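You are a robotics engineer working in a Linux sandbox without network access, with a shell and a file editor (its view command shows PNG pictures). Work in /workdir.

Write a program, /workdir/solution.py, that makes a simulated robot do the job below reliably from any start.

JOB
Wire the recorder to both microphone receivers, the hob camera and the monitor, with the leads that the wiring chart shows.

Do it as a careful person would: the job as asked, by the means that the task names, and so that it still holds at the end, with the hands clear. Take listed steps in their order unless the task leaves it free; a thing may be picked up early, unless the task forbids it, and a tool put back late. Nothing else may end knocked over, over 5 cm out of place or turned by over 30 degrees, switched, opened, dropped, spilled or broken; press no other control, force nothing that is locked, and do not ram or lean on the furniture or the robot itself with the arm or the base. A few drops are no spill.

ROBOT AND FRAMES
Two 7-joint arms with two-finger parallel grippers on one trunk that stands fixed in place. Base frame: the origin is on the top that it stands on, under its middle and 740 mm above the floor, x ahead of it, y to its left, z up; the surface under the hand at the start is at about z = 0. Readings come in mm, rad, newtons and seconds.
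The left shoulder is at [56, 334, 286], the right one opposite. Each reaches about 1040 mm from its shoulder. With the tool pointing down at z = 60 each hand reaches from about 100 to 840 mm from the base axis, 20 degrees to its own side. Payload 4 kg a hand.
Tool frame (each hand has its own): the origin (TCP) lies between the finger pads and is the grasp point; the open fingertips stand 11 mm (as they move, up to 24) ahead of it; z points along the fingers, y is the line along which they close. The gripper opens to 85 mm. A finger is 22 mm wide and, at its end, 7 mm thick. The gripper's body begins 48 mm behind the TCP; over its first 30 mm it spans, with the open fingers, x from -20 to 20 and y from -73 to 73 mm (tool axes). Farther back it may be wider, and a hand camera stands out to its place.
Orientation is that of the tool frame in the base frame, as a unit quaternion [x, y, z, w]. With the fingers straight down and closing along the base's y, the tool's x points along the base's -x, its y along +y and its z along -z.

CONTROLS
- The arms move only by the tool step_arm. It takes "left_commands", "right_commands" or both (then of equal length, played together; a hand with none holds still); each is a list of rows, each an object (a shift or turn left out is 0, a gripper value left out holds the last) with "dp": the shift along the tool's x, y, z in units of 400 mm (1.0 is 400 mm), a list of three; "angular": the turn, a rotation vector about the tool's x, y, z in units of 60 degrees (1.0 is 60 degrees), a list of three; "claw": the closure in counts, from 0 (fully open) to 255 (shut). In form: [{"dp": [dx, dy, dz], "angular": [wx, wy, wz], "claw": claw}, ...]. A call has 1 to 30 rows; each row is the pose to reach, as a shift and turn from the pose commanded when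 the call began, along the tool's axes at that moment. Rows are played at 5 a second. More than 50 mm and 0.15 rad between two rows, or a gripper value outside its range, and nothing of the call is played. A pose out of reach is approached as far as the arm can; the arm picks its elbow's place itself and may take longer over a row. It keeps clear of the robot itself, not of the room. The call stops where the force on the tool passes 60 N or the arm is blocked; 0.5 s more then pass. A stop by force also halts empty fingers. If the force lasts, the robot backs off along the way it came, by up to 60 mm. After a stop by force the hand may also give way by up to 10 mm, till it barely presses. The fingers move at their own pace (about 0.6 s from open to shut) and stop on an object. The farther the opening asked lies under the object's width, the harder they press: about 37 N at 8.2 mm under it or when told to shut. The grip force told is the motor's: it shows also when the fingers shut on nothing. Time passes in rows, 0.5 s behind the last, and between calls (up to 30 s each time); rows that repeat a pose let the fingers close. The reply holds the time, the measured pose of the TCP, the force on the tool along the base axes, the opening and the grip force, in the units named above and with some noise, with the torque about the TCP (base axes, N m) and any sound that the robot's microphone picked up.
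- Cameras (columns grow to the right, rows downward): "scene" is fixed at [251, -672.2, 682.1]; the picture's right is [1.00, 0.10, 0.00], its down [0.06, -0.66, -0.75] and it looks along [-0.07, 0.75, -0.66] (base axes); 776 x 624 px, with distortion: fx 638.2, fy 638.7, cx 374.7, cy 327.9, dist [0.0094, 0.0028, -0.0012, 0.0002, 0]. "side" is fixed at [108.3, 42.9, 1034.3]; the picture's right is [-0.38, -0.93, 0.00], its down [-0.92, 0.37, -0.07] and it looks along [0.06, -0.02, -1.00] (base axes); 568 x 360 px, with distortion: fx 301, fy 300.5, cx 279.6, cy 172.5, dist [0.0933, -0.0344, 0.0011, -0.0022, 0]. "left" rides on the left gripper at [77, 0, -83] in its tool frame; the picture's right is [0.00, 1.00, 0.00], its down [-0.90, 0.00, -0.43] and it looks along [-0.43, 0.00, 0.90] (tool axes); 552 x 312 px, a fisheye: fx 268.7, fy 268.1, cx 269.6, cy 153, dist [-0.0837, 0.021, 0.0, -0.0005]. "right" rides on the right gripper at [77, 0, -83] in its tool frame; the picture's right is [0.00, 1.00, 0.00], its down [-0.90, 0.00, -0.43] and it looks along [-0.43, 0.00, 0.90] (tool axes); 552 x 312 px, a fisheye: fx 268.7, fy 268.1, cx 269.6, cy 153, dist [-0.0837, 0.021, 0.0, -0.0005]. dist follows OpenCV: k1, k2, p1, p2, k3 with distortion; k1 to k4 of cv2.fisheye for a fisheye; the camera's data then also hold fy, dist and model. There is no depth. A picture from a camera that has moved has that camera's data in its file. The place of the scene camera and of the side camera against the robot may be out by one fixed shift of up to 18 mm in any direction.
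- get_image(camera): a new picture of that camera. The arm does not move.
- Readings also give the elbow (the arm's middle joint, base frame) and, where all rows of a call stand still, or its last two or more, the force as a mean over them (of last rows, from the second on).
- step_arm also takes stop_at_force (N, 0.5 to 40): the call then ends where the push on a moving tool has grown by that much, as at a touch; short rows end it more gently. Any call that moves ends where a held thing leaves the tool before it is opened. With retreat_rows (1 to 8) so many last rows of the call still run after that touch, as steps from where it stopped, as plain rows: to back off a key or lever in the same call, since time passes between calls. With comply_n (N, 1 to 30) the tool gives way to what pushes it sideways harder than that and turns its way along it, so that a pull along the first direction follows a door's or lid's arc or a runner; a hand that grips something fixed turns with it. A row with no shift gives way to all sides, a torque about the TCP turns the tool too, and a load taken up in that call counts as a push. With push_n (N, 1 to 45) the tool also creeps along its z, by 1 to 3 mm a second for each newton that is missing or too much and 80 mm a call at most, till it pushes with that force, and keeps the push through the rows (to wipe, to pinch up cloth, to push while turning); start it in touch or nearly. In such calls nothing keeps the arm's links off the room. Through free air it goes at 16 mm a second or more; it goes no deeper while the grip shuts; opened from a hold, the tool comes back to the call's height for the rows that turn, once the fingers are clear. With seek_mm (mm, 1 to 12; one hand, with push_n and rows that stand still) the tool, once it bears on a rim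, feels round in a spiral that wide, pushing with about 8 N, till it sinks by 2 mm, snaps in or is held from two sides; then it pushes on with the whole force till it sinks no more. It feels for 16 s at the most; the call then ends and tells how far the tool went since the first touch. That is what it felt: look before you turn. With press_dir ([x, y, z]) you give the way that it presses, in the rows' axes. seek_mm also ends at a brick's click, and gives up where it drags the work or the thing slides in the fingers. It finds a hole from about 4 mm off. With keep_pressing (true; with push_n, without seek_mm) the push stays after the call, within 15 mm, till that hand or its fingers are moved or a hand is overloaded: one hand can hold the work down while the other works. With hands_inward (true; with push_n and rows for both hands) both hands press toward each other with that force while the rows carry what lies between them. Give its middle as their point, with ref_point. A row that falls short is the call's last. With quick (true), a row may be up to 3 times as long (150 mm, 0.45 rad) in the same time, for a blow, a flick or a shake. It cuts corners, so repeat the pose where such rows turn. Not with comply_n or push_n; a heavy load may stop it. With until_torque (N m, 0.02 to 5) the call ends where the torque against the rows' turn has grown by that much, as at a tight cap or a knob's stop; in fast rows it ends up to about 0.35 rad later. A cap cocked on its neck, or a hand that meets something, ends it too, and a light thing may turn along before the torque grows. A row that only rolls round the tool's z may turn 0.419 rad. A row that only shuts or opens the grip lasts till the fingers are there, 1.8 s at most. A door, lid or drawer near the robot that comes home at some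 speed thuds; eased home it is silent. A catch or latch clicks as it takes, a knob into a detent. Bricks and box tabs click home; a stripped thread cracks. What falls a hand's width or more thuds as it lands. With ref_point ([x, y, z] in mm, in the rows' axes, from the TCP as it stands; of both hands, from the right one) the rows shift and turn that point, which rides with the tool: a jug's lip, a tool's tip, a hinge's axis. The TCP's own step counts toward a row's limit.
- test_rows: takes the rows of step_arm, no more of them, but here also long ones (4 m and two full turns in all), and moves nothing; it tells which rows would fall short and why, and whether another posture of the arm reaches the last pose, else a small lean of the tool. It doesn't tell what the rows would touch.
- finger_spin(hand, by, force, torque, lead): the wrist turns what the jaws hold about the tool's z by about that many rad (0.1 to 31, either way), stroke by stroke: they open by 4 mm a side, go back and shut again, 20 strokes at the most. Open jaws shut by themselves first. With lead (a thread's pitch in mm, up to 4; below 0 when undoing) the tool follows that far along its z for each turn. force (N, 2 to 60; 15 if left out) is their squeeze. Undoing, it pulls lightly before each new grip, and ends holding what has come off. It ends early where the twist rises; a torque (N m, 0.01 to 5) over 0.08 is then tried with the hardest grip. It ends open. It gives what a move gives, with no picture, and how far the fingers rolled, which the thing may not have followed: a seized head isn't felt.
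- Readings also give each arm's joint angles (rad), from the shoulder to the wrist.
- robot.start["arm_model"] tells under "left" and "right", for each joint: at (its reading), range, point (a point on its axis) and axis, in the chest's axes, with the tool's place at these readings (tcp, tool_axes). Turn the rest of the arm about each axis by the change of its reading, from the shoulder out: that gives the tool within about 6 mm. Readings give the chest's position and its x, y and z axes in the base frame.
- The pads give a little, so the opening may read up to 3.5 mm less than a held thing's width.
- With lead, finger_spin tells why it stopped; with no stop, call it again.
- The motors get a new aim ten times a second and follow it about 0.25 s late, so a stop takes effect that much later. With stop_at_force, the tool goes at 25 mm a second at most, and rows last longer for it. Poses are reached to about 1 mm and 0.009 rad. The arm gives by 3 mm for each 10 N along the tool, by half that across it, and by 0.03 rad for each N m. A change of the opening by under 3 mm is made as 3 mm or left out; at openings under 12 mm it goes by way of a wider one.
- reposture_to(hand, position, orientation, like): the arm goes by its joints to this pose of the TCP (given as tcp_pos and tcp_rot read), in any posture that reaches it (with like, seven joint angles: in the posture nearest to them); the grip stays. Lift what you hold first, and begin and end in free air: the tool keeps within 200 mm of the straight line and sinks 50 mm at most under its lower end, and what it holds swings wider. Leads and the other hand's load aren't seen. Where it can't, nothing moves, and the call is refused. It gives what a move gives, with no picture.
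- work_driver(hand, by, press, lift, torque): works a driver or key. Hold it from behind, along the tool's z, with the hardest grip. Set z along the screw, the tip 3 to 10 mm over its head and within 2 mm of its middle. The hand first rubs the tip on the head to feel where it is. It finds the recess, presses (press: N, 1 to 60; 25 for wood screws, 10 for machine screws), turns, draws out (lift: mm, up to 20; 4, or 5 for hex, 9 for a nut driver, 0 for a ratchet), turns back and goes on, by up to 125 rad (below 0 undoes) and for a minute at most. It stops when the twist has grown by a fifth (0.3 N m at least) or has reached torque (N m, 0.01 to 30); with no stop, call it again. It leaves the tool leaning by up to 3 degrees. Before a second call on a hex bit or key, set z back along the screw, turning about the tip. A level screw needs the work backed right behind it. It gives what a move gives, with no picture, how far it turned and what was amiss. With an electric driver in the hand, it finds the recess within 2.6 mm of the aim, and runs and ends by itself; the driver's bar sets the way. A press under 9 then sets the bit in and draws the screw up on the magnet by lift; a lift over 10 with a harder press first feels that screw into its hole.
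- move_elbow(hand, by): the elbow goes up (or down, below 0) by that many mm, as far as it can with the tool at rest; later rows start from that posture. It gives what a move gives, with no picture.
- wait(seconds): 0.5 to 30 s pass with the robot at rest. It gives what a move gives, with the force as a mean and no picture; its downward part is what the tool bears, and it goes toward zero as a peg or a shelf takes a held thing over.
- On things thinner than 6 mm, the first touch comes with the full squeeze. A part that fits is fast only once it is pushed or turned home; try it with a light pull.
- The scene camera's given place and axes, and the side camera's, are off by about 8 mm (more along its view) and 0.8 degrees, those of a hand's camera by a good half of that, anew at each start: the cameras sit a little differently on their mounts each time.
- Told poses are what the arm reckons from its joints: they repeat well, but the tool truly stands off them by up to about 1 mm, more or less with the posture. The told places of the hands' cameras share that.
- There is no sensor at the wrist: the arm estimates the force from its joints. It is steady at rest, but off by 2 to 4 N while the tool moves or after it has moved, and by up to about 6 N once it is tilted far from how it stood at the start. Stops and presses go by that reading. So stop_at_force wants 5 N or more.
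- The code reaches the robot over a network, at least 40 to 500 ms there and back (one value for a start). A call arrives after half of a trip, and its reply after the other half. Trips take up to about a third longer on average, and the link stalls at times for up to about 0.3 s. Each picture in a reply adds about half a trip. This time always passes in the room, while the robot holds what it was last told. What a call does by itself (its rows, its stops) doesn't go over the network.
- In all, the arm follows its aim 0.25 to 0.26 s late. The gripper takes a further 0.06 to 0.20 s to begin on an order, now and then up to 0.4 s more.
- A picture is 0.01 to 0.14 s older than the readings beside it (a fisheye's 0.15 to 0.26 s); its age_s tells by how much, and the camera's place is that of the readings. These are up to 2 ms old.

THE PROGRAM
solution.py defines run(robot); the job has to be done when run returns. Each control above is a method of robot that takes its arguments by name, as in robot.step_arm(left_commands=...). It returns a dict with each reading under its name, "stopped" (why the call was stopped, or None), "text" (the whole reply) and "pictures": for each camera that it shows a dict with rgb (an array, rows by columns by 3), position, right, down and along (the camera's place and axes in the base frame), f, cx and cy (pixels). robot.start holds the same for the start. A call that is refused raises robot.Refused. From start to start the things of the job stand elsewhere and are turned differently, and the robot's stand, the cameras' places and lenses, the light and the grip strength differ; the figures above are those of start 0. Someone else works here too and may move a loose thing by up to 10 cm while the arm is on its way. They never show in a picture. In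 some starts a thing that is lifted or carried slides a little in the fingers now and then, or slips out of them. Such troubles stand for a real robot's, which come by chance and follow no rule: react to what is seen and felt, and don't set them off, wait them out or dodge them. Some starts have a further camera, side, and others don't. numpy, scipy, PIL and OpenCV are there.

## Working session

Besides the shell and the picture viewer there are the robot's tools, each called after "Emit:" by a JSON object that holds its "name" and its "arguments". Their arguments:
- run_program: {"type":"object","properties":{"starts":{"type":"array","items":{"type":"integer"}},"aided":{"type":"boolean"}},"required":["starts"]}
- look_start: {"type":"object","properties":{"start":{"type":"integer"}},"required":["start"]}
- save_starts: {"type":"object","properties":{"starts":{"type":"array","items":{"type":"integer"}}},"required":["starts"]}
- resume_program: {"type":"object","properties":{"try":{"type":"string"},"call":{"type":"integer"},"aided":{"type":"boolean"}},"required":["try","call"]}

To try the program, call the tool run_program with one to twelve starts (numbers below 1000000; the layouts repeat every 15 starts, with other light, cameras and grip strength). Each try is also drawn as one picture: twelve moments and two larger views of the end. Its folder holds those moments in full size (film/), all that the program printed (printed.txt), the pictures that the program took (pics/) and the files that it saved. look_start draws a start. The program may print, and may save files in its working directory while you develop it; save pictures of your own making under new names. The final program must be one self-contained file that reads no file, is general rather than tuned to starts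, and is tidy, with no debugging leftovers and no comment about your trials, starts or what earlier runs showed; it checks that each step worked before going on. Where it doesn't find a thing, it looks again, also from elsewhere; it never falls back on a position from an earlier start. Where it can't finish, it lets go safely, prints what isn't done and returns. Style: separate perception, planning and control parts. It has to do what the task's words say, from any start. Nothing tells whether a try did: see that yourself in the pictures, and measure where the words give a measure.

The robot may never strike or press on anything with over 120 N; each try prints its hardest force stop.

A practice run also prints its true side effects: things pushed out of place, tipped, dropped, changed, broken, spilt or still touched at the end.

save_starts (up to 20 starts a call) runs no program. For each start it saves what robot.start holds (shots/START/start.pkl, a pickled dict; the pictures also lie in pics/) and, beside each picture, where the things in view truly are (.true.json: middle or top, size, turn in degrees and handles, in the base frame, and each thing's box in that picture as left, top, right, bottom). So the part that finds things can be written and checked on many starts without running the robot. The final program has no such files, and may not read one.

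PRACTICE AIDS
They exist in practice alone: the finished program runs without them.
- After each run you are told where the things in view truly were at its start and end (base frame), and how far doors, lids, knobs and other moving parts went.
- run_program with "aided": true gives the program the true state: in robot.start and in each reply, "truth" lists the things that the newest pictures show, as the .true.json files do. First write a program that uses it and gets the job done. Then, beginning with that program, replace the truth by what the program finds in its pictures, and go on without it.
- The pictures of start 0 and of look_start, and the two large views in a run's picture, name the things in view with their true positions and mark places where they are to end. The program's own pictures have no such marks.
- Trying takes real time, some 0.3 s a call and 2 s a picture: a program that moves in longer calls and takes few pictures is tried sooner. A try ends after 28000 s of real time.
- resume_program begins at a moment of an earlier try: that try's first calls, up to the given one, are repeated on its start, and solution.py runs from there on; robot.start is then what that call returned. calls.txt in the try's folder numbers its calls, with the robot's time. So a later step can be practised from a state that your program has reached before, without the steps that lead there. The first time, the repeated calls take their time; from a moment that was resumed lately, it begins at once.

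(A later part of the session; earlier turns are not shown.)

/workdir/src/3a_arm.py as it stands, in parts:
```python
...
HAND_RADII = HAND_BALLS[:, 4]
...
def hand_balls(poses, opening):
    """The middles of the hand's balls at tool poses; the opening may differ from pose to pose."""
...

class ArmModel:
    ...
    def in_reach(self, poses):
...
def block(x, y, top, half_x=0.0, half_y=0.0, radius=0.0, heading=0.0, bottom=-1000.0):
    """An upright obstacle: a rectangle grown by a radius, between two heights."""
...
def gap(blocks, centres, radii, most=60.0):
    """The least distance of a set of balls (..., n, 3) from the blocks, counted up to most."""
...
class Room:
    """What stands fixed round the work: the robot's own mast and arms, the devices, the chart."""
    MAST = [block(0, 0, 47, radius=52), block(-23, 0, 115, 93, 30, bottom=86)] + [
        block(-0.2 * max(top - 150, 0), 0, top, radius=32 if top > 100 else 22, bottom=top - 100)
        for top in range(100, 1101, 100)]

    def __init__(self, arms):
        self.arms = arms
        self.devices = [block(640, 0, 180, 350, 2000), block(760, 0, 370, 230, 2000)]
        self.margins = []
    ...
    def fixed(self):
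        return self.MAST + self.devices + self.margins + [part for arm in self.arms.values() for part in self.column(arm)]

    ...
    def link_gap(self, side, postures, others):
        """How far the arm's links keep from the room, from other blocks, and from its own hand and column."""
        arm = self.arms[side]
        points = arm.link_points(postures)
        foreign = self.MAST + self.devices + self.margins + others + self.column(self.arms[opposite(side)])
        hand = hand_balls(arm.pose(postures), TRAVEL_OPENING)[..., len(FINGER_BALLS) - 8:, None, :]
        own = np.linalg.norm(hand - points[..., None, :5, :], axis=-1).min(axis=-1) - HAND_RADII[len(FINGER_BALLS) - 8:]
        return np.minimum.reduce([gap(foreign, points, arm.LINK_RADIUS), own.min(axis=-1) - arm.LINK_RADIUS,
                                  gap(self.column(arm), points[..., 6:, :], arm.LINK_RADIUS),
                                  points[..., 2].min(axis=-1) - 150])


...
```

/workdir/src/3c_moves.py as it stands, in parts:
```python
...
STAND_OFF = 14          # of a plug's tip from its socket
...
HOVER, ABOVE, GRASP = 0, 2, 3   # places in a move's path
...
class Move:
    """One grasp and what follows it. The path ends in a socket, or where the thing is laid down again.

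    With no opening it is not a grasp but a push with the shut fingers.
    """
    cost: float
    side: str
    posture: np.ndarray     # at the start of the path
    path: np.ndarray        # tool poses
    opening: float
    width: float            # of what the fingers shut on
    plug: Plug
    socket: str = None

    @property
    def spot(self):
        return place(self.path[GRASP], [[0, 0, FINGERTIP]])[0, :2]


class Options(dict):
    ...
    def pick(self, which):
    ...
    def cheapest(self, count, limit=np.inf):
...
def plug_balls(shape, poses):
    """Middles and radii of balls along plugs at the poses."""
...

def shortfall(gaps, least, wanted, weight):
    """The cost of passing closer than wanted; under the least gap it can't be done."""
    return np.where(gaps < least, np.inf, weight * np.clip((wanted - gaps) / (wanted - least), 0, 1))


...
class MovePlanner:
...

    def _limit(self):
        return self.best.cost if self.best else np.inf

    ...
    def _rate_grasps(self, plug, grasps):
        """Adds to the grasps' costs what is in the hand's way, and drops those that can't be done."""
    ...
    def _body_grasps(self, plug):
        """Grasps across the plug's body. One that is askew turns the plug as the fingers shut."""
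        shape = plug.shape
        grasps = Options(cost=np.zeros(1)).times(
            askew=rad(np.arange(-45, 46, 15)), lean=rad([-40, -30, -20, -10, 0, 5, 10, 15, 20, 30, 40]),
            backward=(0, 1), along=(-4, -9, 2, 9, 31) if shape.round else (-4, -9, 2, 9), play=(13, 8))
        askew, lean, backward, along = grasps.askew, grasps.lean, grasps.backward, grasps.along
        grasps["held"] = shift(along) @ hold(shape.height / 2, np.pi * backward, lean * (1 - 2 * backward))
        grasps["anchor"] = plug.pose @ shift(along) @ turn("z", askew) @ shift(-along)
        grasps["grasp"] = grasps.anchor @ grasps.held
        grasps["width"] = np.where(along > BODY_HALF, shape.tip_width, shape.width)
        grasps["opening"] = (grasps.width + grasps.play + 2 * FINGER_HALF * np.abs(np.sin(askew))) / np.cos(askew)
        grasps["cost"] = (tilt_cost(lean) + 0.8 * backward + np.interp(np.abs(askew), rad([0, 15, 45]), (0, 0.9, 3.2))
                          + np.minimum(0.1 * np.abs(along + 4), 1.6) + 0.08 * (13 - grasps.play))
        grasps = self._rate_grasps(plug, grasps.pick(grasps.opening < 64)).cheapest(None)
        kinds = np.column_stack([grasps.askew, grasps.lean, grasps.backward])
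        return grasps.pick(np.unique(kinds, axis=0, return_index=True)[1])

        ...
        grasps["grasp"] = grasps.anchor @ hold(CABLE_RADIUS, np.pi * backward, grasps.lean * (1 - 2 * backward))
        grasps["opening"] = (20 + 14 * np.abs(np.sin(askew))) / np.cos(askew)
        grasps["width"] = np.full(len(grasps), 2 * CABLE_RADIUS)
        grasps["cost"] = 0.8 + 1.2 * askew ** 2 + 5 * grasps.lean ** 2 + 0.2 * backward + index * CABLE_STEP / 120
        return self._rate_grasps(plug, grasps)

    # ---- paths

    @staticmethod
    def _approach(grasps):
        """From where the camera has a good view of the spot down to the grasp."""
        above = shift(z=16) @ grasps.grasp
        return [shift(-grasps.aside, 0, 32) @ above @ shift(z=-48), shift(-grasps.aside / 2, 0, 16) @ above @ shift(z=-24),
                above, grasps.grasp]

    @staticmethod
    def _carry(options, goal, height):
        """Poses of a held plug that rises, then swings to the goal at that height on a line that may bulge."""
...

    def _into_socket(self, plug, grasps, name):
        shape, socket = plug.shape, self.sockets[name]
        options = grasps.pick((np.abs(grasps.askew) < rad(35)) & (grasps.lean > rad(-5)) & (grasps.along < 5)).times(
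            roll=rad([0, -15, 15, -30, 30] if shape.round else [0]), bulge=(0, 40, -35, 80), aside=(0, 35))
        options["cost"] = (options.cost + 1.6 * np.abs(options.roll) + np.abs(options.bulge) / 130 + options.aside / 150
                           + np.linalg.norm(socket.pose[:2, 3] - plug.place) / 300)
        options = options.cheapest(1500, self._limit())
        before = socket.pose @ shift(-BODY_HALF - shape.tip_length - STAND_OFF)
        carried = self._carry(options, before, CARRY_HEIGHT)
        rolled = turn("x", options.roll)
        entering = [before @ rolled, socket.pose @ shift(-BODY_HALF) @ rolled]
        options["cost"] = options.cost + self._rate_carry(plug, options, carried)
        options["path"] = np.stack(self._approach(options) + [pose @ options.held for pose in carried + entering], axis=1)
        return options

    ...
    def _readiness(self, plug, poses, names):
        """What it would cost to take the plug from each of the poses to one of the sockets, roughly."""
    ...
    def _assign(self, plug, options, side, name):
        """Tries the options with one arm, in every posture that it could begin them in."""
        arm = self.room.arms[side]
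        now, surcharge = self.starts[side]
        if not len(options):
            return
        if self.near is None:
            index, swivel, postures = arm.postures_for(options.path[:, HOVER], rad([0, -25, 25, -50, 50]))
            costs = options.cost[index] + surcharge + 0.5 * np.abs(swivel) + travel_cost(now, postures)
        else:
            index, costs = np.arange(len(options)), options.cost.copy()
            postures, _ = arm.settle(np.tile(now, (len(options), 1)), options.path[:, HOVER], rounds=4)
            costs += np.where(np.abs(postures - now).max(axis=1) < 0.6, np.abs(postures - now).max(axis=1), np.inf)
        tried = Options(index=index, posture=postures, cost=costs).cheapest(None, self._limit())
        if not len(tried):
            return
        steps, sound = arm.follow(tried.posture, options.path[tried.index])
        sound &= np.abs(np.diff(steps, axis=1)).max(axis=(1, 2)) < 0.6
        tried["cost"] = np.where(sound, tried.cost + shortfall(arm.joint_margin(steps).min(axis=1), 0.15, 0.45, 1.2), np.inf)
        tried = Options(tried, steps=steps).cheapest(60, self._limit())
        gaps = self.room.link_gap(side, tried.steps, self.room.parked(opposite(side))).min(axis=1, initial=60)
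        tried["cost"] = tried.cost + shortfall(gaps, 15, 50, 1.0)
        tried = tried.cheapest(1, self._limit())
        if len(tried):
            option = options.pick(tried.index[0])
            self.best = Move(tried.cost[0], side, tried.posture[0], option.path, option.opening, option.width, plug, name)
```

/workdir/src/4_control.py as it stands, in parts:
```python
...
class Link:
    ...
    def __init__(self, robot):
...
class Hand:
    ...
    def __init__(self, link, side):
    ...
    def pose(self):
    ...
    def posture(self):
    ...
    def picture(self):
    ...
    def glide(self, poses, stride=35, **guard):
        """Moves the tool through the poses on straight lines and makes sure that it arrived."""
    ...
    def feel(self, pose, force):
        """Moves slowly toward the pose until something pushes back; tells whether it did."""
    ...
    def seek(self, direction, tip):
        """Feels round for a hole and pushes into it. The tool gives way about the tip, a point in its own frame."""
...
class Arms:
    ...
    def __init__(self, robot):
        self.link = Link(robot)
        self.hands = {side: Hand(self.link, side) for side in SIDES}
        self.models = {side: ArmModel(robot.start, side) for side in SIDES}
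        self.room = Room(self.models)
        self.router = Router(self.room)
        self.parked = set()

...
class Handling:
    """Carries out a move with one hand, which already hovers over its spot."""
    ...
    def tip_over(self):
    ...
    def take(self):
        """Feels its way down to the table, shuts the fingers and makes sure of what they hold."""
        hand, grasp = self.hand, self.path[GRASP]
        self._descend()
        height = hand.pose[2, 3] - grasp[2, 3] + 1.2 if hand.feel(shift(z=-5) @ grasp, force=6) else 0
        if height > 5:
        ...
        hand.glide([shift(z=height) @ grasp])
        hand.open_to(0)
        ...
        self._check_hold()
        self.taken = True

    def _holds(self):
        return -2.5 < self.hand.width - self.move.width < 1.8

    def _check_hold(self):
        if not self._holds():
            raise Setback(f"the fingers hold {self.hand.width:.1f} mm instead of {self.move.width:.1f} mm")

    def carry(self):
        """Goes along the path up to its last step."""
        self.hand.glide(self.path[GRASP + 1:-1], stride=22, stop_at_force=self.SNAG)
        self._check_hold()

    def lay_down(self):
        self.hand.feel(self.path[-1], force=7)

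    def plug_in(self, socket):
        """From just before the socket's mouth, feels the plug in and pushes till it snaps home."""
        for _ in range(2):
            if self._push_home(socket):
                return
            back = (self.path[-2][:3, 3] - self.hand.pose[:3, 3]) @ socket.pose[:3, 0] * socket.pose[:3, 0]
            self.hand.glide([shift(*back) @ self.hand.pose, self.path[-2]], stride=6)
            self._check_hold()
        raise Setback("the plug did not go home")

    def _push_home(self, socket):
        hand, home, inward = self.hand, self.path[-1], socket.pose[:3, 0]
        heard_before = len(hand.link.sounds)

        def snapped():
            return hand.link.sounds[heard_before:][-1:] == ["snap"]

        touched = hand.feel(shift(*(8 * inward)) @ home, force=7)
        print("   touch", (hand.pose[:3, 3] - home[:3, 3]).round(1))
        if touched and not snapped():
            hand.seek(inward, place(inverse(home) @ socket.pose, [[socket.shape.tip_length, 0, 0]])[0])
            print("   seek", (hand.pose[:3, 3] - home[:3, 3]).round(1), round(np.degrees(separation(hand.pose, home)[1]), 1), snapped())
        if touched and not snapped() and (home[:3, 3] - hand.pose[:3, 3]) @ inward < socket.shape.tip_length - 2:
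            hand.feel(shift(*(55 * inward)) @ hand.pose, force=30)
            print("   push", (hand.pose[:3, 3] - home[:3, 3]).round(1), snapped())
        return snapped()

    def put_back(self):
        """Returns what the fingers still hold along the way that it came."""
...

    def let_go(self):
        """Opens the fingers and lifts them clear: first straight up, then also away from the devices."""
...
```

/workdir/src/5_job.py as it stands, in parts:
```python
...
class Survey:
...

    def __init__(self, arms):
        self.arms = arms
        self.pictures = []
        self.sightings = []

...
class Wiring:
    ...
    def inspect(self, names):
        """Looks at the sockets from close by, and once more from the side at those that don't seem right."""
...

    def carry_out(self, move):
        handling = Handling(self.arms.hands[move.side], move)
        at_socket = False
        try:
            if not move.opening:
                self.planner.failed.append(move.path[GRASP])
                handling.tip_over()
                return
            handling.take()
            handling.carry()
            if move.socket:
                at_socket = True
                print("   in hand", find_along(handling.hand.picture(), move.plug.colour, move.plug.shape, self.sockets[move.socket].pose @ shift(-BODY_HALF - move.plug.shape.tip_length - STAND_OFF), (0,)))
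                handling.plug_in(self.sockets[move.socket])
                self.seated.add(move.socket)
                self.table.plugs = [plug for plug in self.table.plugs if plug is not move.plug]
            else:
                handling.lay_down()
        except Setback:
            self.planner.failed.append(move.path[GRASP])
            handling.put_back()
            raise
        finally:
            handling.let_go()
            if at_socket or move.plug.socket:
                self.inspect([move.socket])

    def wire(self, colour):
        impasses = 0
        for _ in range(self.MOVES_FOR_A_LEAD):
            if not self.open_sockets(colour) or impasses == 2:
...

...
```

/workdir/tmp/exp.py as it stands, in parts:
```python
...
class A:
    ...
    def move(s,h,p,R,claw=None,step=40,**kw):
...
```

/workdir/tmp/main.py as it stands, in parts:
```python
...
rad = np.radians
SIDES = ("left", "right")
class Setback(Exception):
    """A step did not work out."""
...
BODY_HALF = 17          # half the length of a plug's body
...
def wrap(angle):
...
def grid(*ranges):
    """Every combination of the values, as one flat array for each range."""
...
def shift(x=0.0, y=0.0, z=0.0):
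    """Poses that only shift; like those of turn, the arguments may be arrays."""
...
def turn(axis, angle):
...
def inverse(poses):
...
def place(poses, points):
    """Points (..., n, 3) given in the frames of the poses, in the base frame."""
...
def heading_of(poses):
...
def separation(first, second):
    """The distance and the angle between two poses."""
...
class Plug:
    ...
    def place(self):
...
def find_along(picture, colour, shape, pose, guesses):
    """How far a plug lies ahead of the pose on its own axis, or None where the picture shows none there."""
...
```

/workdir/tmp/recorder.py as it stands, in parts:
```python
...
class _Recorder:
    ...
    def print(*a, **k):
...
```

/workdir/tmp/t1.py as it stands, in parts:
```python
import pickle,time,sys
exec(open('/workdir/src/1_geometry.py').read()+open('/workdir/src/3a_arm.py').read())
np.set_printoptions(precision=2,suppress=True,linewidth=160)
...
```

```bash
cd /workdir && python - <<'E'
p='src/3c_moves.py'; s=open(p).read()
s=s.replace('''    plug: Plug
    socket: str = None

    @property
    def spot''','''    plug: Plug
    held: np.ndarray        # the tool's pose in the frame of the plug, where it holds that by its body
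    socket: str

    @property
    def spot''')
s=s.replace('''            self.best = Move(tried.cost[0], side, tried.posture[0], option.path, option.opening, option.width, plug, name)''',
'''            self.best = Move(tried.cost[0], side, tried.posture[0], option.path, option.opening, option.width, plug,
                             option.get("held"), name)''')
s=s.replace('''        grasps = self._rate_grasps(plug, grasps.pick(grasps.opening < 64)).cheapest(None)
''','''        jammed = (askew != 0) & (gap(self.solid, *plug_balls(shape, grasps.anchor)) < 3)
        grasps = self._rate_grasps(plug, grasps.pick((grasps.opening < 64) & ~jammed)).cheapest(None)
''')
a=s.index('    @staticmethod\n    def _carry'); b=s.index('    def _into_socket')
s=s[:a]+'''    def _clearing(self, plug, height):
        """The least shift after which the plug can rise to the height without scraping along anything."""
        length, angle = grid((0, 5, 10, 20, 30), rad(np.arange(0, 360, 30)))
        offsets = length[:, None] * np.column_stack([np.cos(angle), np.sin(angle)])
        rising = shift(*offsets.T[..., None], np.linspace(0, height - plug.pose[2, 3], 7)) @ plug.pose
        return offsets[np.argmax(gap(self.solid, *plug_balls(plug.shape, rising), most=9).min(axis=1) - 0.05 * length)]

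    def _carry(self, plug, options, goal, height):
        """Poses of a held plug that gets clear, rises, and swings to the goal at that height on a line that may bulge."""
        first, last = options.anchor[:, :2, 3] + self._clearing(plug, height), goal[..., :2, 3]
        heading = heading_of(options.anchor)
        swing = wrap(heading_of(goal) - heading)
        poses = [shift(*first.T, z) @ turn("z", heading) for z in (plug.pose[2, 3] + 4, (plug.pose[2, 3] + height) / 2)]
        for share in np.linspace(0, 1, 10):
            x, y = (first + share * (last - first)).T
            poses.append(shift(x - options.bulge * np.sin(np.pi * share), y, height) @ turn("z", heading + share * swing)
                         @ turn("x", share * options.roll))
        return poses

    def _rate_carry(self, plug, carried):
        balls, radii = plug_balls(plug.shape, np.stack(carried[1:], axis=1))
        return shortfall(gap(self.solid, balls, radii).min(axis=1, initial=60), 2, 8, 0.5)

'''+s[b:]
s=s.replace('self._carry(options, ','self._carry(plug, options, ').replace('self._rate_carry(plug, options, carried)','self._rate_carry(plug, carried)')
s=s.replace('''    def _limit(self):''','''    def way_back(self, move, pose):
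        """Tool poses that take what the hand holds back along its way, the last one down on the table.

        A plug is laid on the best place near that way; a cable is let down where it is.
        """
        way = move.path[GRASP + 1:-1]
        way = way[np.argmin(np.linalg.norm(way[:, :3, 3] - pose[:3, 3], axis=1))::-1]
        if move.held is None:
            return [pose, shift(z=move.path[GRASP][2, 3] - pose[2, 3]) @ pose]
        index, back = grid(np.arange(len(way)), (15, 40, 65))
        over = shift(-back) @ way[index]
        down = shift(z=move.plug.shape.height / 2 - (over @ inverse(move.held))[:, 2, 3]) @ over
        steps = np.stack([over, (over + down) / 2, down], axis=1)
        costs = (np.minimum(self._readiness(move.plug, down @ inverse(move.held), list(self.sockets)), 20) + 0.1 * index
                 + back / 100 + shortfall(gap(self.solid, hand_balls(steps, move.opening), HAND_RADII).min(axis=1), 3, 12, 2)
                 + np.where(self.room.arms[move.side].in_reach(steps).all(axis=1), 0, np.inf))
        best = np.argmin(costs)
        return [*way[:index[best] + 1], over[best], down[best]] if np.isfinite(costs[best]) else [*way, move.path[GRASP]]

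    def _limit(self):''')
open(p,'w').write(s)

p='src/3a_arm.py'; s=open(p).read()
s=s.replace('''    """What stands fixed round the work: the robot's own mast and arms, the devices, the chart."""''','''    """What stands fixed round the work: the robot's own mast and arms, the fixed cameras, the devices, the chart."""''')
s=s.replace('''    def __init__(self, arms):
        self.arms = arms
        self.devices''','''    def __init__(self, arms, cameras):
        self.arms = arms
        self.fittings = self.MAST + [block(x, y, z + 70, radius=70, bottom=z - 70) for x, y, z in cameras]
        self.devices''')
s=s.replace('return self.MAST + self.devices','return self.fittings + self.devices').replace('foreign = self.MAST +','foreign = self.fittings +')
open(p,'w').write(s)

p='src/4_control.py'; s=open(p).read()
s=s.replace('self.room = Room(self.models)','self.room = Room(self.models, [shot["position"] for name, shot in robot.start["pictures"].items() if name not in SIDES])')
a=s.index('    def _holds(self)'); b=s.index('    def let_go')
s=s[:a]+'''    def _check_hold(self):
        if not -2.5 < self.hand.width - self.move.width < 1.8:
            raise Setback(f"the fingers hold {self.hand.width:.1f} mm instead of {self.move.width:.1f} mm")

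    @property
    def holding(self):
        return self.taken and self.hand.width > 2

    def carry(self):
        """Goes along the path up to its last step."""
        self.hand.glide(self.path[GRASP + 1:-1], stride=22, stop_at_force=self.SNAG)
        self._check_hold()

    def lay_down(self):
        self.hand.feel(self.path[-1], force=7)

    def put_back(self, way):
        self.hand.glide(way[:-1], stride=22, stop_at_force=self.SNAG)
        self.hand.feel(way[-1], force=7)

    def plug_in(self, socket):
        """From just before the socket's mouth, feels the plug in and pushes till it snaps home."""
        hand, plug, home = self.hand, self.move.plug, self.path[-1]
        seat = socket.pose @ shift(-BODY_HALF)
        stand_off = socket.shape.tip_length + STAND_OFF
        ahead = find_along(hand.picture(), plug.colour, plug.shape, seat @ shift(-stand_off), (0,))
        print("   in hand", ahead)
        if ahead is None or abs(ahead) > 9:
            raise Setback("the plug has shifted in the fingers")
        for _ in range(3):
            depth = self._push_home(socket, home)
            if depth is None:
                return
            jammed = hand.pose
            if depth > 4:
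                home = straightened(home, jammed, socket)
            hand.glide([shift(*(-(depth + 8) * seat[:3, 0])) @ jammed, shift(*(-stand_off * seat[:3, 0])) @ home], stride=6)
            self._check_hold()
        raise Setback("the plug did not go home")

    def _push_home(self, socket, home):
        """Gives None once the plug has snapped in, else how deep its tip got."""
        hand, inward, length = self.hand, socket.pose[:3, 0], socket.shape.tip_length
        heard_before = len(hand.link.sounds)

        def snapped():
            return hand.link.sounds[heard_before:][-1:] == ["snap"]

        def depth():
            return length + (hand.pose[:3, 3] - home[:3, 3]) @ inward

        touched = hand.feel(shift(*(8 * inward)) @ home, force=7)
        print("   touch", (hand.pose[:3, 3] - home[:3, 3]).round(1))
        if touched and not snapped() and depth() < 9:
            hand.seek(inward, place(inverse(home) @ socket.pose, [[length, 0, 0]])[0])
            print("   seek", (hand.pose[:3, 3] - home[:3, 3]).round(1), round(np.degrees(separation(hand.pose, home)[1]), 1), snapped())
        if touched and not snapped() and depth() > 2:
            hand.feel(shift(*((length - depth() + 35) * inward)) @ hand.pose, force=30)
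            print("   push", (hand.pose[:3, 3] - home[:3, 3]).round(1), snapped())
        return None if snapped() else depth()

'''+s[b:]
s=s.replace("        self.taken = True\n\n    def _check","        self.taken = True\n\n    def _check")
open(p,'w').write(s)

p='src/3c_moves.py'; s=open(p).read()
s=s.replace('''def shortfall(''','''def straightened(home, jammed, socket):
    """The tool's pose at home for a plug that has turned in the fingers.

    At the jammed pose its tip was in the hole, which tells where it points from its body's middle.
    """
    seat = socket.pose @ shift(-BODY_HALF)
    body = jammed @ inverse(home) @ seat
    depth = place(inverse(socket.pose) @ body, [[BODY_HALF + socket.shape.tip_length, 0, 0]])[0, 0]
    x, y, z = place(inverse(body) @ socket.pose, [[depth, 0, 0]])[0]
    return seat @ shift(0, -y, 0) @ turn("y", np.clip(np.arctan2(z, x), -0.15, 0.15)) @ inverse(seat) @ home


def shortfall(''')
open(p,'w').write(s)

p='src/5_job.py'; s=open(p).read()
a=s.index('    def carry_out'); b=s.index('    def wire')
s=s[:a]+'''    def carry_out(self, move):
        handling = Handling(self.arms.hands[move.side], move)
        in_socket = bool(move.plug.socket)
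        try:
            if not move.opening:
                self.planner.failed.append(move.path[GRASP])
                handling.tip_over()
                return
            handling.take()
            handling.carry()
            if move.socket:
                in_socket = True
                handling.plug_in(self.sockets[move.socket])
                self.seated.add(move.socket)
                self.table.plugs = [plug for plug in self.table.plugs if plug is not move.plug]
            else:
                handling.lay_down()
        except Setback as setback:
            print("   setback", setback)
            self.planner.failed.append(move.path[GRASP])
            if handling.holding:
                in_socket = bool(move.plug.socket)
                handling.put_back(self.planner.way_back(move, handling.hand.pose))
            raise
        finally:
            handling.let_go()
            if in_socket:
                self.inspect([move.socket])

'''+s[b:]
open(p,'w').write(s)
E
grep -n "Room(" tmp/t4.py; cat tmp/t4.py
```

```text
4:    arms={s:ArmModel(start,s) for s in SIDES}; R=Room(arms); R.set_devices(N); T=Table(N,SH)
from dev import *
for st in map(int,sys.argv[1:]):
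    run=f'013_start{st}'; P,N=surveyed(run); start=load(run)[0][2]
    arms={s:ArmModel(start,s) for s in SIDES}; R=Room(arms); R.set_devices(N); T=Table(N,SH)
    for p in P:
        if p.eye[2]>370 and abs(p.tool[2,2])>.97: T.update(p,[])
    M=MovePlanner(R,T,N); print('start',st,len(T.plugs))
    for plug in T.plugs:
        t=time.time(); m=M.best_move([plug],ROWS[plug.colour],[],{s:(np.array(start[s+'_joint angles']),0) for s in SIDES})
        print(f' {plug.colour[0]} {time.time()-t:.1f}s',describe(m) if m else ('NONE',plug.place))
```

```bash
cd /workdir; wc -l src/*.py; cat src/1_geometry.py
```

```text
  140 src/1_geometry.py
  261 src/2_perception.py
  226 src/2b_plugs.py
  296 src/3a_arm.py
   14 src/3b_views.py
  421 src/3c_moves.py
  280 src/4_control.py
  196 src/5_job.py
 1834 total
"""Wires the recorder to both microphone receivers, the hob camera and the monitor.

Parts, in order: knowledge of the equipment, geometry, perception, planning, control, the job.
Lengths are in mm, angles in rad, and poses are 4 x 4 matrices in the base frame.
"""
import itertools
import re
from dataclasses import dataclass

import cv2
import numpy as np
from scipy import ndimage, optimize
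from scipy.sparse import csgraph
from scipy.spatial.transform import Rotation

rad = np.radians
SIDES = ("left", "right")


class Setback(Exception):
    """A step did not work out."""


# ======================================================================================
# The equipment
# ======================================================================================

@dataclass(frozen=True)
class PlugShape:
    """A kind of plug. Its frame lies in the middle of its body, with x toward the tip."""
    name: str
    width: float
    height: float
    tip_length: float
    tip_width: float
    round: bool


JACK = PlugShape("jack", 15, 15, 30, 6.4, True)
VIDEO = PlugShape("video", 21, 12, 9, 14, False)
VIDEO_ON_EDGE = PlugShape("video, on its edge", 12, 21, 9, 5, False)
BODY_HALF = 17          # half the length of a plug's body
EDGE_RADIUS = 1.2       # of the body's edges
RELIEF = 10             # length of the black sleeve behind the body
CABLE_RADIUS = 2.3
SOCKET_HEIGHT = 43
SOCKET_PITCH = 48       # on the recorder
PLATE = (26.5, 18.5)    # the light plate round a socket

RECORDER_SOCKETS = (("MIC 1", JACK), ("MIC 2", JACK), ("CAM", VIDEO), ("MON", VIDEO))
CHART_ROWS = (("CHEF", "MIC 1"), ("HOST", "MIC 2"), ("CAMERA", "CAM"), ("MONITOR", "MON"))

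# Boxes round the devices: depth from, depth to, half width, top; measured from their sockets.
DEVICE_BOXES = {
    "recorder": ((0, 130, 104, 76), (22, 130, 104, 84)),
    "CHEF": ((0, 115, 41, 79), (55, 115, 41, 97), (75, 140, 58, 160)),
    "HOST": ((0, 115, 41, 79), (55, 115, 41, 97), (75, 140, 58, 160)),
    "CAMERA": ((0, 110, 45, 91), (22, 60, 45, 123), (15, 90, 85, 78)),
    "MONITOR": ((0, 90, 46, 81), (26, 90, 68, 125), (36, 90, 68, 176)),
}

# Colours as (log red/green, log blue/green) against a neutral ground.
COLOURS = {"red": (1.25, 0.05), "blue": (-0.35, 0.7), "yellow": (0.33, -1.2), "green": (-0.6, -0.42)}


# ======================================================================================
# Geometry
# ======================================================================================

def unit(vectors):
    return vectors / np.linalg.norm(vectors, axis=-1, keepdims=True)


def wrap(angle):
    return (angle + np.pi) % (2 * np.pi) - np.pi


def grid(*ranges):
    """Every combination of the values, as one flat array for each range."""
    return [values.ravel() for values in np.meshgrid(*ranges, indexing="ij")]


def frame(position, axes):
    pose = np.eye(4)
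    pose[:3, :3], pose[:3, 3] = axes, position
    return pose


def shift(x=0.0, y=0.0, z=0.0):
    """Poses that only shift; like those of turn, the arguments may be arrays."""
    offset = np.stack(np.broadcast_arrays(x, y, z), axis=-1)
    poses = np.tile(np.eye(4), offset.shape[:-1] + (1, 1))
    poses[..., :3, 3] = offset
    return poses


def turn(axis, angle):
    i, j = {"x": (1, 2), "y": (2, 0), "z": (0, 1)}[axis]
    poses = np.tile(np.eye(4), np.shape(angle) + (1, 1))
    poses[..., i, i] = poses[..., j, j] = np.cos(angle)
    poses[..., j, i] = np.sin(angle)
    poses[..., i, j] = -np.sin(angle)
    return poses


def pointing_down(heading, tilt):
    """The tool's turn with its camera behind it and its fingers tilted toward the heading."""
    return turn("z", heading) @ turn("y", np.pi - tilt)


def inverse(poses):
    return np.linalg.inv(poses)


def place(poses, points):
    """Points (..., n, 3) given in the frames of the poses, in the base frame."""
    return np.asarray(points, float) @ np.swapaxes(poses[..., :3, :3], -1, -2) + poses[..., None, :3, 3]


def heading_of(poses):
    return np.arctan2(poses[..., 1, 0], poses[..., 0, 0])


def small_move(values):
    """The pose for a shift and a rotation vector."""
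    return frame(values[:3], Rotation.from_rotvec(values[3:]).as_matrix())


def separation(first, second):
    """The distance and the angle between two poses."""
    step = inverse(first) @ second
    return np.linalg.norm(step[:3, 3]), Rotation.from_matrix(step[:3, :3]).magnitude()


def blend(first, second, share):
    """The pose that lies the given share of the way between two poses."""
    step = inverse(first) @ second
    spin = Rotation.from_matrix(step[:3, :3]).as_rotvec()
    return first @ small_move(share * np.r_[step[:3, 3], spin])
```

```bash
cd /workdir; cat src/4_control.py
```

```text
# ======================================================================================
# Control
# ======================================================================================

class Link:
    """The line to the robot, with its latest readings."""

    def __init__(self, robot):
        self.robot = robot
        self.reading = robot.start
        self.sounds = []        # a snap for each plug that went home, a pop for each that came out

    def ask(self, name, **arguments):
        try:
            return getattr(self.robot, name)(**arguments)
        except self.robot.Refused as refusal:
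            raise Setback(f"{name} was refused: {refusal}") from refusal

    def act(self, name, **arguments):
        self.reading = self.ask(name, **arguments)
        self.sounds += re.findall("snap|pop", str(self.reading.get("heard")))
        return self.reading


class Hand:
    """One arm with its gripper and camera."""
    CLAW_COUNTS = ((0, 22, 38.4, 85.3), (255, 190, 140, 0))

    def __init__(self, link, side):
        self.link = link
        self.side = side
        self.camera = Camera(link.reading["pictures"][side], self.pose)

    def _read(self, name):
        return np.array(self.link.reading[f"{self.side}_{name}"], float)

    @property
    def pose(self):
        return frame(self._read("tcp_pos"), Rotation.from_quat(self._read("tcp_rot")).as_matrix())

    @property
    def posture(self):
        return self._read("joint angles")

    @property
    def width(self):
        return float(self._read("width"))

    def picture(self):
        self.link.act("wait", seconds=0.5)
        return Picture(self.link.ask("get_image", camera=self.side)["pictures"][self.side]["rgb"], self.camera, self.pose)

    def _rows(self, poses, stride):
        """Rows of step_arm that pass through the poses, at most stride mm apart."""
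        origin, rows = inverse(self.pose), []
        for last, pose in zip([self.pose, *poses], poses):
            distance, angle = separation(last, pose)
            count = max(1, int(np.ceil(max(distance / stride, angle / 0.12))))
            for share in np.arange(1, count + 1) / count:
                step = origin @ blend(last, pose, share)
                spin = Rotation.from_matrix(step[:3, :3]).as_rotvec()
                rows.append({"dp": (step[:3, 3] / 400).tolist(), "angular": (spin / rad(60)).tolist()})
        return rows

    def _step(self, rows, **options):
        return self.link.act("step_arm", **{f"{self.side}_commands": rows}, **options)

    def can_glide(self, poses):
        rows = self._rows(poses, np.inf)[:30]
        return "fall short" not in self.link.ask("test_rows", **{f"{self.side}_commands": rows})["text"]

    def glide(self, poses, stride=35, **guard):
        """Moves the tool through the poses on straight lines and makes sure that it arrived."""
        poses = list(poses)
        while poses:
            count = max(n for n in range(1, len(poses) + 1) if n == 1 or len(self._rows(poses[:n], stride)) < 30)
            for way in (poses[:count], poses[count - 1:count]):
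                rows = self._rows(way, stride)
                stopped = self._step(rows + rows[-1:], **guard)["stopped"]
                distance, angle = separation(self.pose, way[-1])
                if stopped or distance < 3 and angle < 0.04:
                    break
            if stopped or distance > 5 or angle > 0.06:
                raise Setback(f"the {self.side} hand did not arrive ({stopped or f'{distance:.0f} mm short'})")
            poses = poses[count:]

    def feel(self, pose, force):
        """Moves slowly toward the pose until something pushes back; tells whether it did."""
        stride = max(4, separation(self.pose, pose)[0] / 29)
        return bool(self._step(self._rows([pose], stride), stop_at_force=force)["stopped"])

    def seek(self, direction, tip):
        """Feels round for a hole and pushes into it. The tool gives way about the tip, a point in its own frame."""
        self._step([{}] * 10, push_n=30, seek_mm=5, press_dir=(self.pose[:3, :3].T @ direction).tolist(), ref_point=tip.tolist())

    def open_to(self, width):
        """Sets the opening; 0 shuts the fingers on whatever is between them."""
        self._step([{"claw": int(round(np.interp(width, *self.CLAW_COUNTS)))}] * 2)

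    def repose(self, arm, way):
        """Goes through the postures by the joints, in stretches short enough to keep to the planned line."""
        for posture in way:
            count = int(np.ceil(np.abs(posture - self.posture).max() / 0.7))
            for like in np.linspace(self.posture, posture, count + 1)[1:]:
                pose = arm.pose(like)
                stopped = self.link.act("reposture_to", hand=self.side, position=pose[:3, 3].tolist(), like=like.tolist(),
                                        orientation=Rotation.from_matrix(pose[:3, :3]).as_quat().tolist())["stopped"]
                if stopped or separation(self.pose, pose)[0] > 15:
                    raise Setback(f"the {self.side} arm did not arrive ({stopped or 'out of reach'})")


class Arms:
    """Moves one arm at a time through free air, with the other parked at its own side."""

    def __init__(self, robot):
        self.link = Link(robot)
        self.hands = {side: Hand(self.link, side) for side in SIDES}
        self.models = {side: ArmModel(robot.start, side) for side in SIDES}
        self.room = Room(self.models, [shot["position"] for name, shot in robot.start["pictures"].items() if name not in SIDES])
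        self.router = Router(self.room)
        self.parked = set()

    def rise(self):
        """Lifts both hands off their starting places, up and away from the chart."""
        for hand in self.hands.values():
            x, _, z = hand.pose[:3, 3]
            hand.glide([shift(min(0, 380 - x), 0, max(0, 400 - z)) @ hand.pose], stride=45)
            hand.open_to(TRAVEL_OPENING)

    def _obstacle(self, side):
        return self.room.arm_blocks(side, self.hands[side].posture)

    def _travel(self, side, posture):
        hand = self.hands[side]
        hand.repose(self.models[side], self.router.route(side, hand.posture, posture, self._obstacle(opposite(side))))

    def park(self, side):
        if side in self.parked:
            return
        x, y, _ = self.models[side].base
        forward, heading = grid((0, 120), rad(np.arange(0, 360, 30)))
        poses = shift(x + forward, y + np.sign(y) * 330, 400) @ pointing_down(heading, 0)
        posture = self.router.best_posture(side, self.hands[side].posture, poses, np.zeros(len(poses)),
                                           self._obstacle(opposite(side)))[1]
        if posture is None:
            raise Setback(f"no place to park the {side} arm")
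        self._travel(side, posture)
        self.parked.add(side)

    def go(self, side, posture):
        self.park(opposite(side))
        self.parked.discard(side)
        self._travel(side, posture)
        return self.hands[side]

    def retire(self):
        """Leaves both hands well clear of the work."""
        for side in sorted(SIDES, key=lambda side: self.hands[side].pose[2, 3]):
            try:
                self.park(side)
            except Setback as setback:
                print(f"The {side} arm stays where it is: {setback}.")

    def starts(self):
        """Each arm's posture, with what it costs to change over to that arm."""
        return {side: (hand.posture, self.change_cost(side)) for side, hand in self.hands.items()}

    def change_cost(self, side):
        return 1.0 if side in self.parked and opposite(side) not in self.parked else 0.0

    def look(self, poses, costs, sides=SIDES):
        """Takes a picture from the best of the tool poses that an arm can reach, or gives None."""
        options = [(*self.router.best_posture(side, self.hands[side].posture, poses, costs + self.change_cost(side),
                                              self.room.parked(opposite(side))), side) for side in sides]
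        _, posture, side = min(options, key=lambda option: option[0])
        return None if posture is None else self.go(side, posture).picture()


class Handling:
    """Carries out a move with one hand, which already hovers over its spot."""
    SNAG = 15           # a pull of so many N on the cable ends a carry

    def __init__(self, hand, move):
        self.hand = hand
        self.move = move
        self.path = move.path
        self.taken = False

    def _descend(self):
        self.hand.open_to(self.move.opening)
        if not self.hand.can_glide(self.path[:GRASP + 1]):
            raise Setback("the hand can't reach down there")
        self.hand.glide(self.path[:ABOVE + 1], stride=25)

    def tip_over(self):
        self._descend()
        self.hand.glide(self.path[GRASP:], stride=5, stop_at_force=8)

    def take(self):
        """Feels its way down to the table, shuts the fingers and makes sure of what they hold."""
        hand, grasp = self.hand, self.path[GRASP]
        self._descend()
        height = hand.pose[2, 3] - grasp[2, 3] + 1.2 if hand.feel(shift(z=-5) @ grasp, force=6) else 0
        if height > 5:
            raise Setback(f"the fingers met something {height:.0f} mm too early")
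        hand.glide([shift(z=height) @ grasp])
        hand.open_to(0)
        self.path = shift(z=hand.pose[2, 3] - grasp[2, 3]) @ self.path
        self._check_hold()
        self.taken = True

    def _check_hold(self):
        if not -2.5 < self.hand.width - self.move.width < 1.8:
            raise Setback(f"the fingers hold {self.hand.width:.1f} mm instead of {self.move.width:.1f} mm")

    @property
    def holding(self):
        return self.taken and self.hand.width > 2

    def carry(self):
        """Goes along the path up to its last step."""
        self.hand.glide(self.path[GRASP + 1:-1], stride=22, stop_at_force=self.SNAG)
        self._check_hold()

    def lay_down(self):
        self.hand.feel(self.path[-1], force=7)

    def put_back(self, way):
        self.hand.glide(way[:-1], stride=22, stop_at_force=self.SNAG)
        self.hand.feel(way[-1], force=7)

    def plug_in(self, socket):
        """From just before the socket's mouth, feels the plug in and pushes till it snaps home."""
        hand, plug, home = self.hand, self.move.plug, self.path[-1]
        seat = socket.pose @ shift(-BODY_HALF)
        stand_off = socket.shape.tip_length + STAND_OFF
        ahead = find_along(hand.picture(), plug.colour, plug.shape, seat @ shift(-stand_off), (0,))
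        print("   in hand", ahead)
        if ahead is None or abs(ahead) > 9:
            raise Setback("the plug has shifted in the fingers")
        for _ in range(3):
            depth = self._push_home(socket, home)
            if depth is None:
                return
            jammed = hand.pose
            if depth > 4:
                home = straightened(home, jammed, socket)
            hand.glide([shift(*(-(depth + 8) * seat[:3, 0])) @ jammed, shift(*(-stand_off * seat[:3, 0])) @ home], stride=6)
            self._check_hold()
        raise Setback("the plug did not go home")

    def _push_home(self, socket, home):
        """Gives None once the plug has snapped in, else how deep its tip got."""
        hand, inward, length = self.hand, socket.pose[:3, 0], socket.shape.tip_length
        heard_before = len(hand.link.sounds)

        def snapped():
            return hand.link.sounds[heard_before:][-1:] == ["snap"]

        def depth():
            return length + (hand.pose[:3, 3] - home[:3, 3]) @ inward

        touched = hand.feel(shift(*(8 * inward)) @ home, force=7)
        print("   touch", (hand.pose[:3, 3] - home[:3, 3]).round(1))
        if touched and not snapped() and depth() < 9:
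            hand.seek(inward, place(inverse(home) @ socket.pose, [[length, 0, 0]])[0])
            print("   seek", (hand.pose[:3, 3] - home[:3, 3]).round(1), round(np.degrees(separation(hand.pose, home)[1]), 1), snapped())
        if touched and not snapped() and depth() > 2:
            hand.feel(shift(*((length - depth() + 35) * inward)) @ hand.pose, force=30)
            print("   push", (hand.pose[:3, 3] - home[:3, 3]).round(1), snapped())
        return None if snapped() else depth()

    def let_go(self):
        """Opens the fingers and lifts them clear: first straight up, then also away from the devices."""
        if self.move.opening:
            self.hand.open_to(max(self.move.width, self.hand.width * self.taken) + 12)
        clear = shift(z=25) @ self.hand.pose
        back = 15 if self.move.socket and clear[2, 3] > self.path[-1][2, 3] + 15 else 0
        self.hand.glide([clear, shift(-back, 0, max(125 - clear[2, 3], 25)) @ clear])
```

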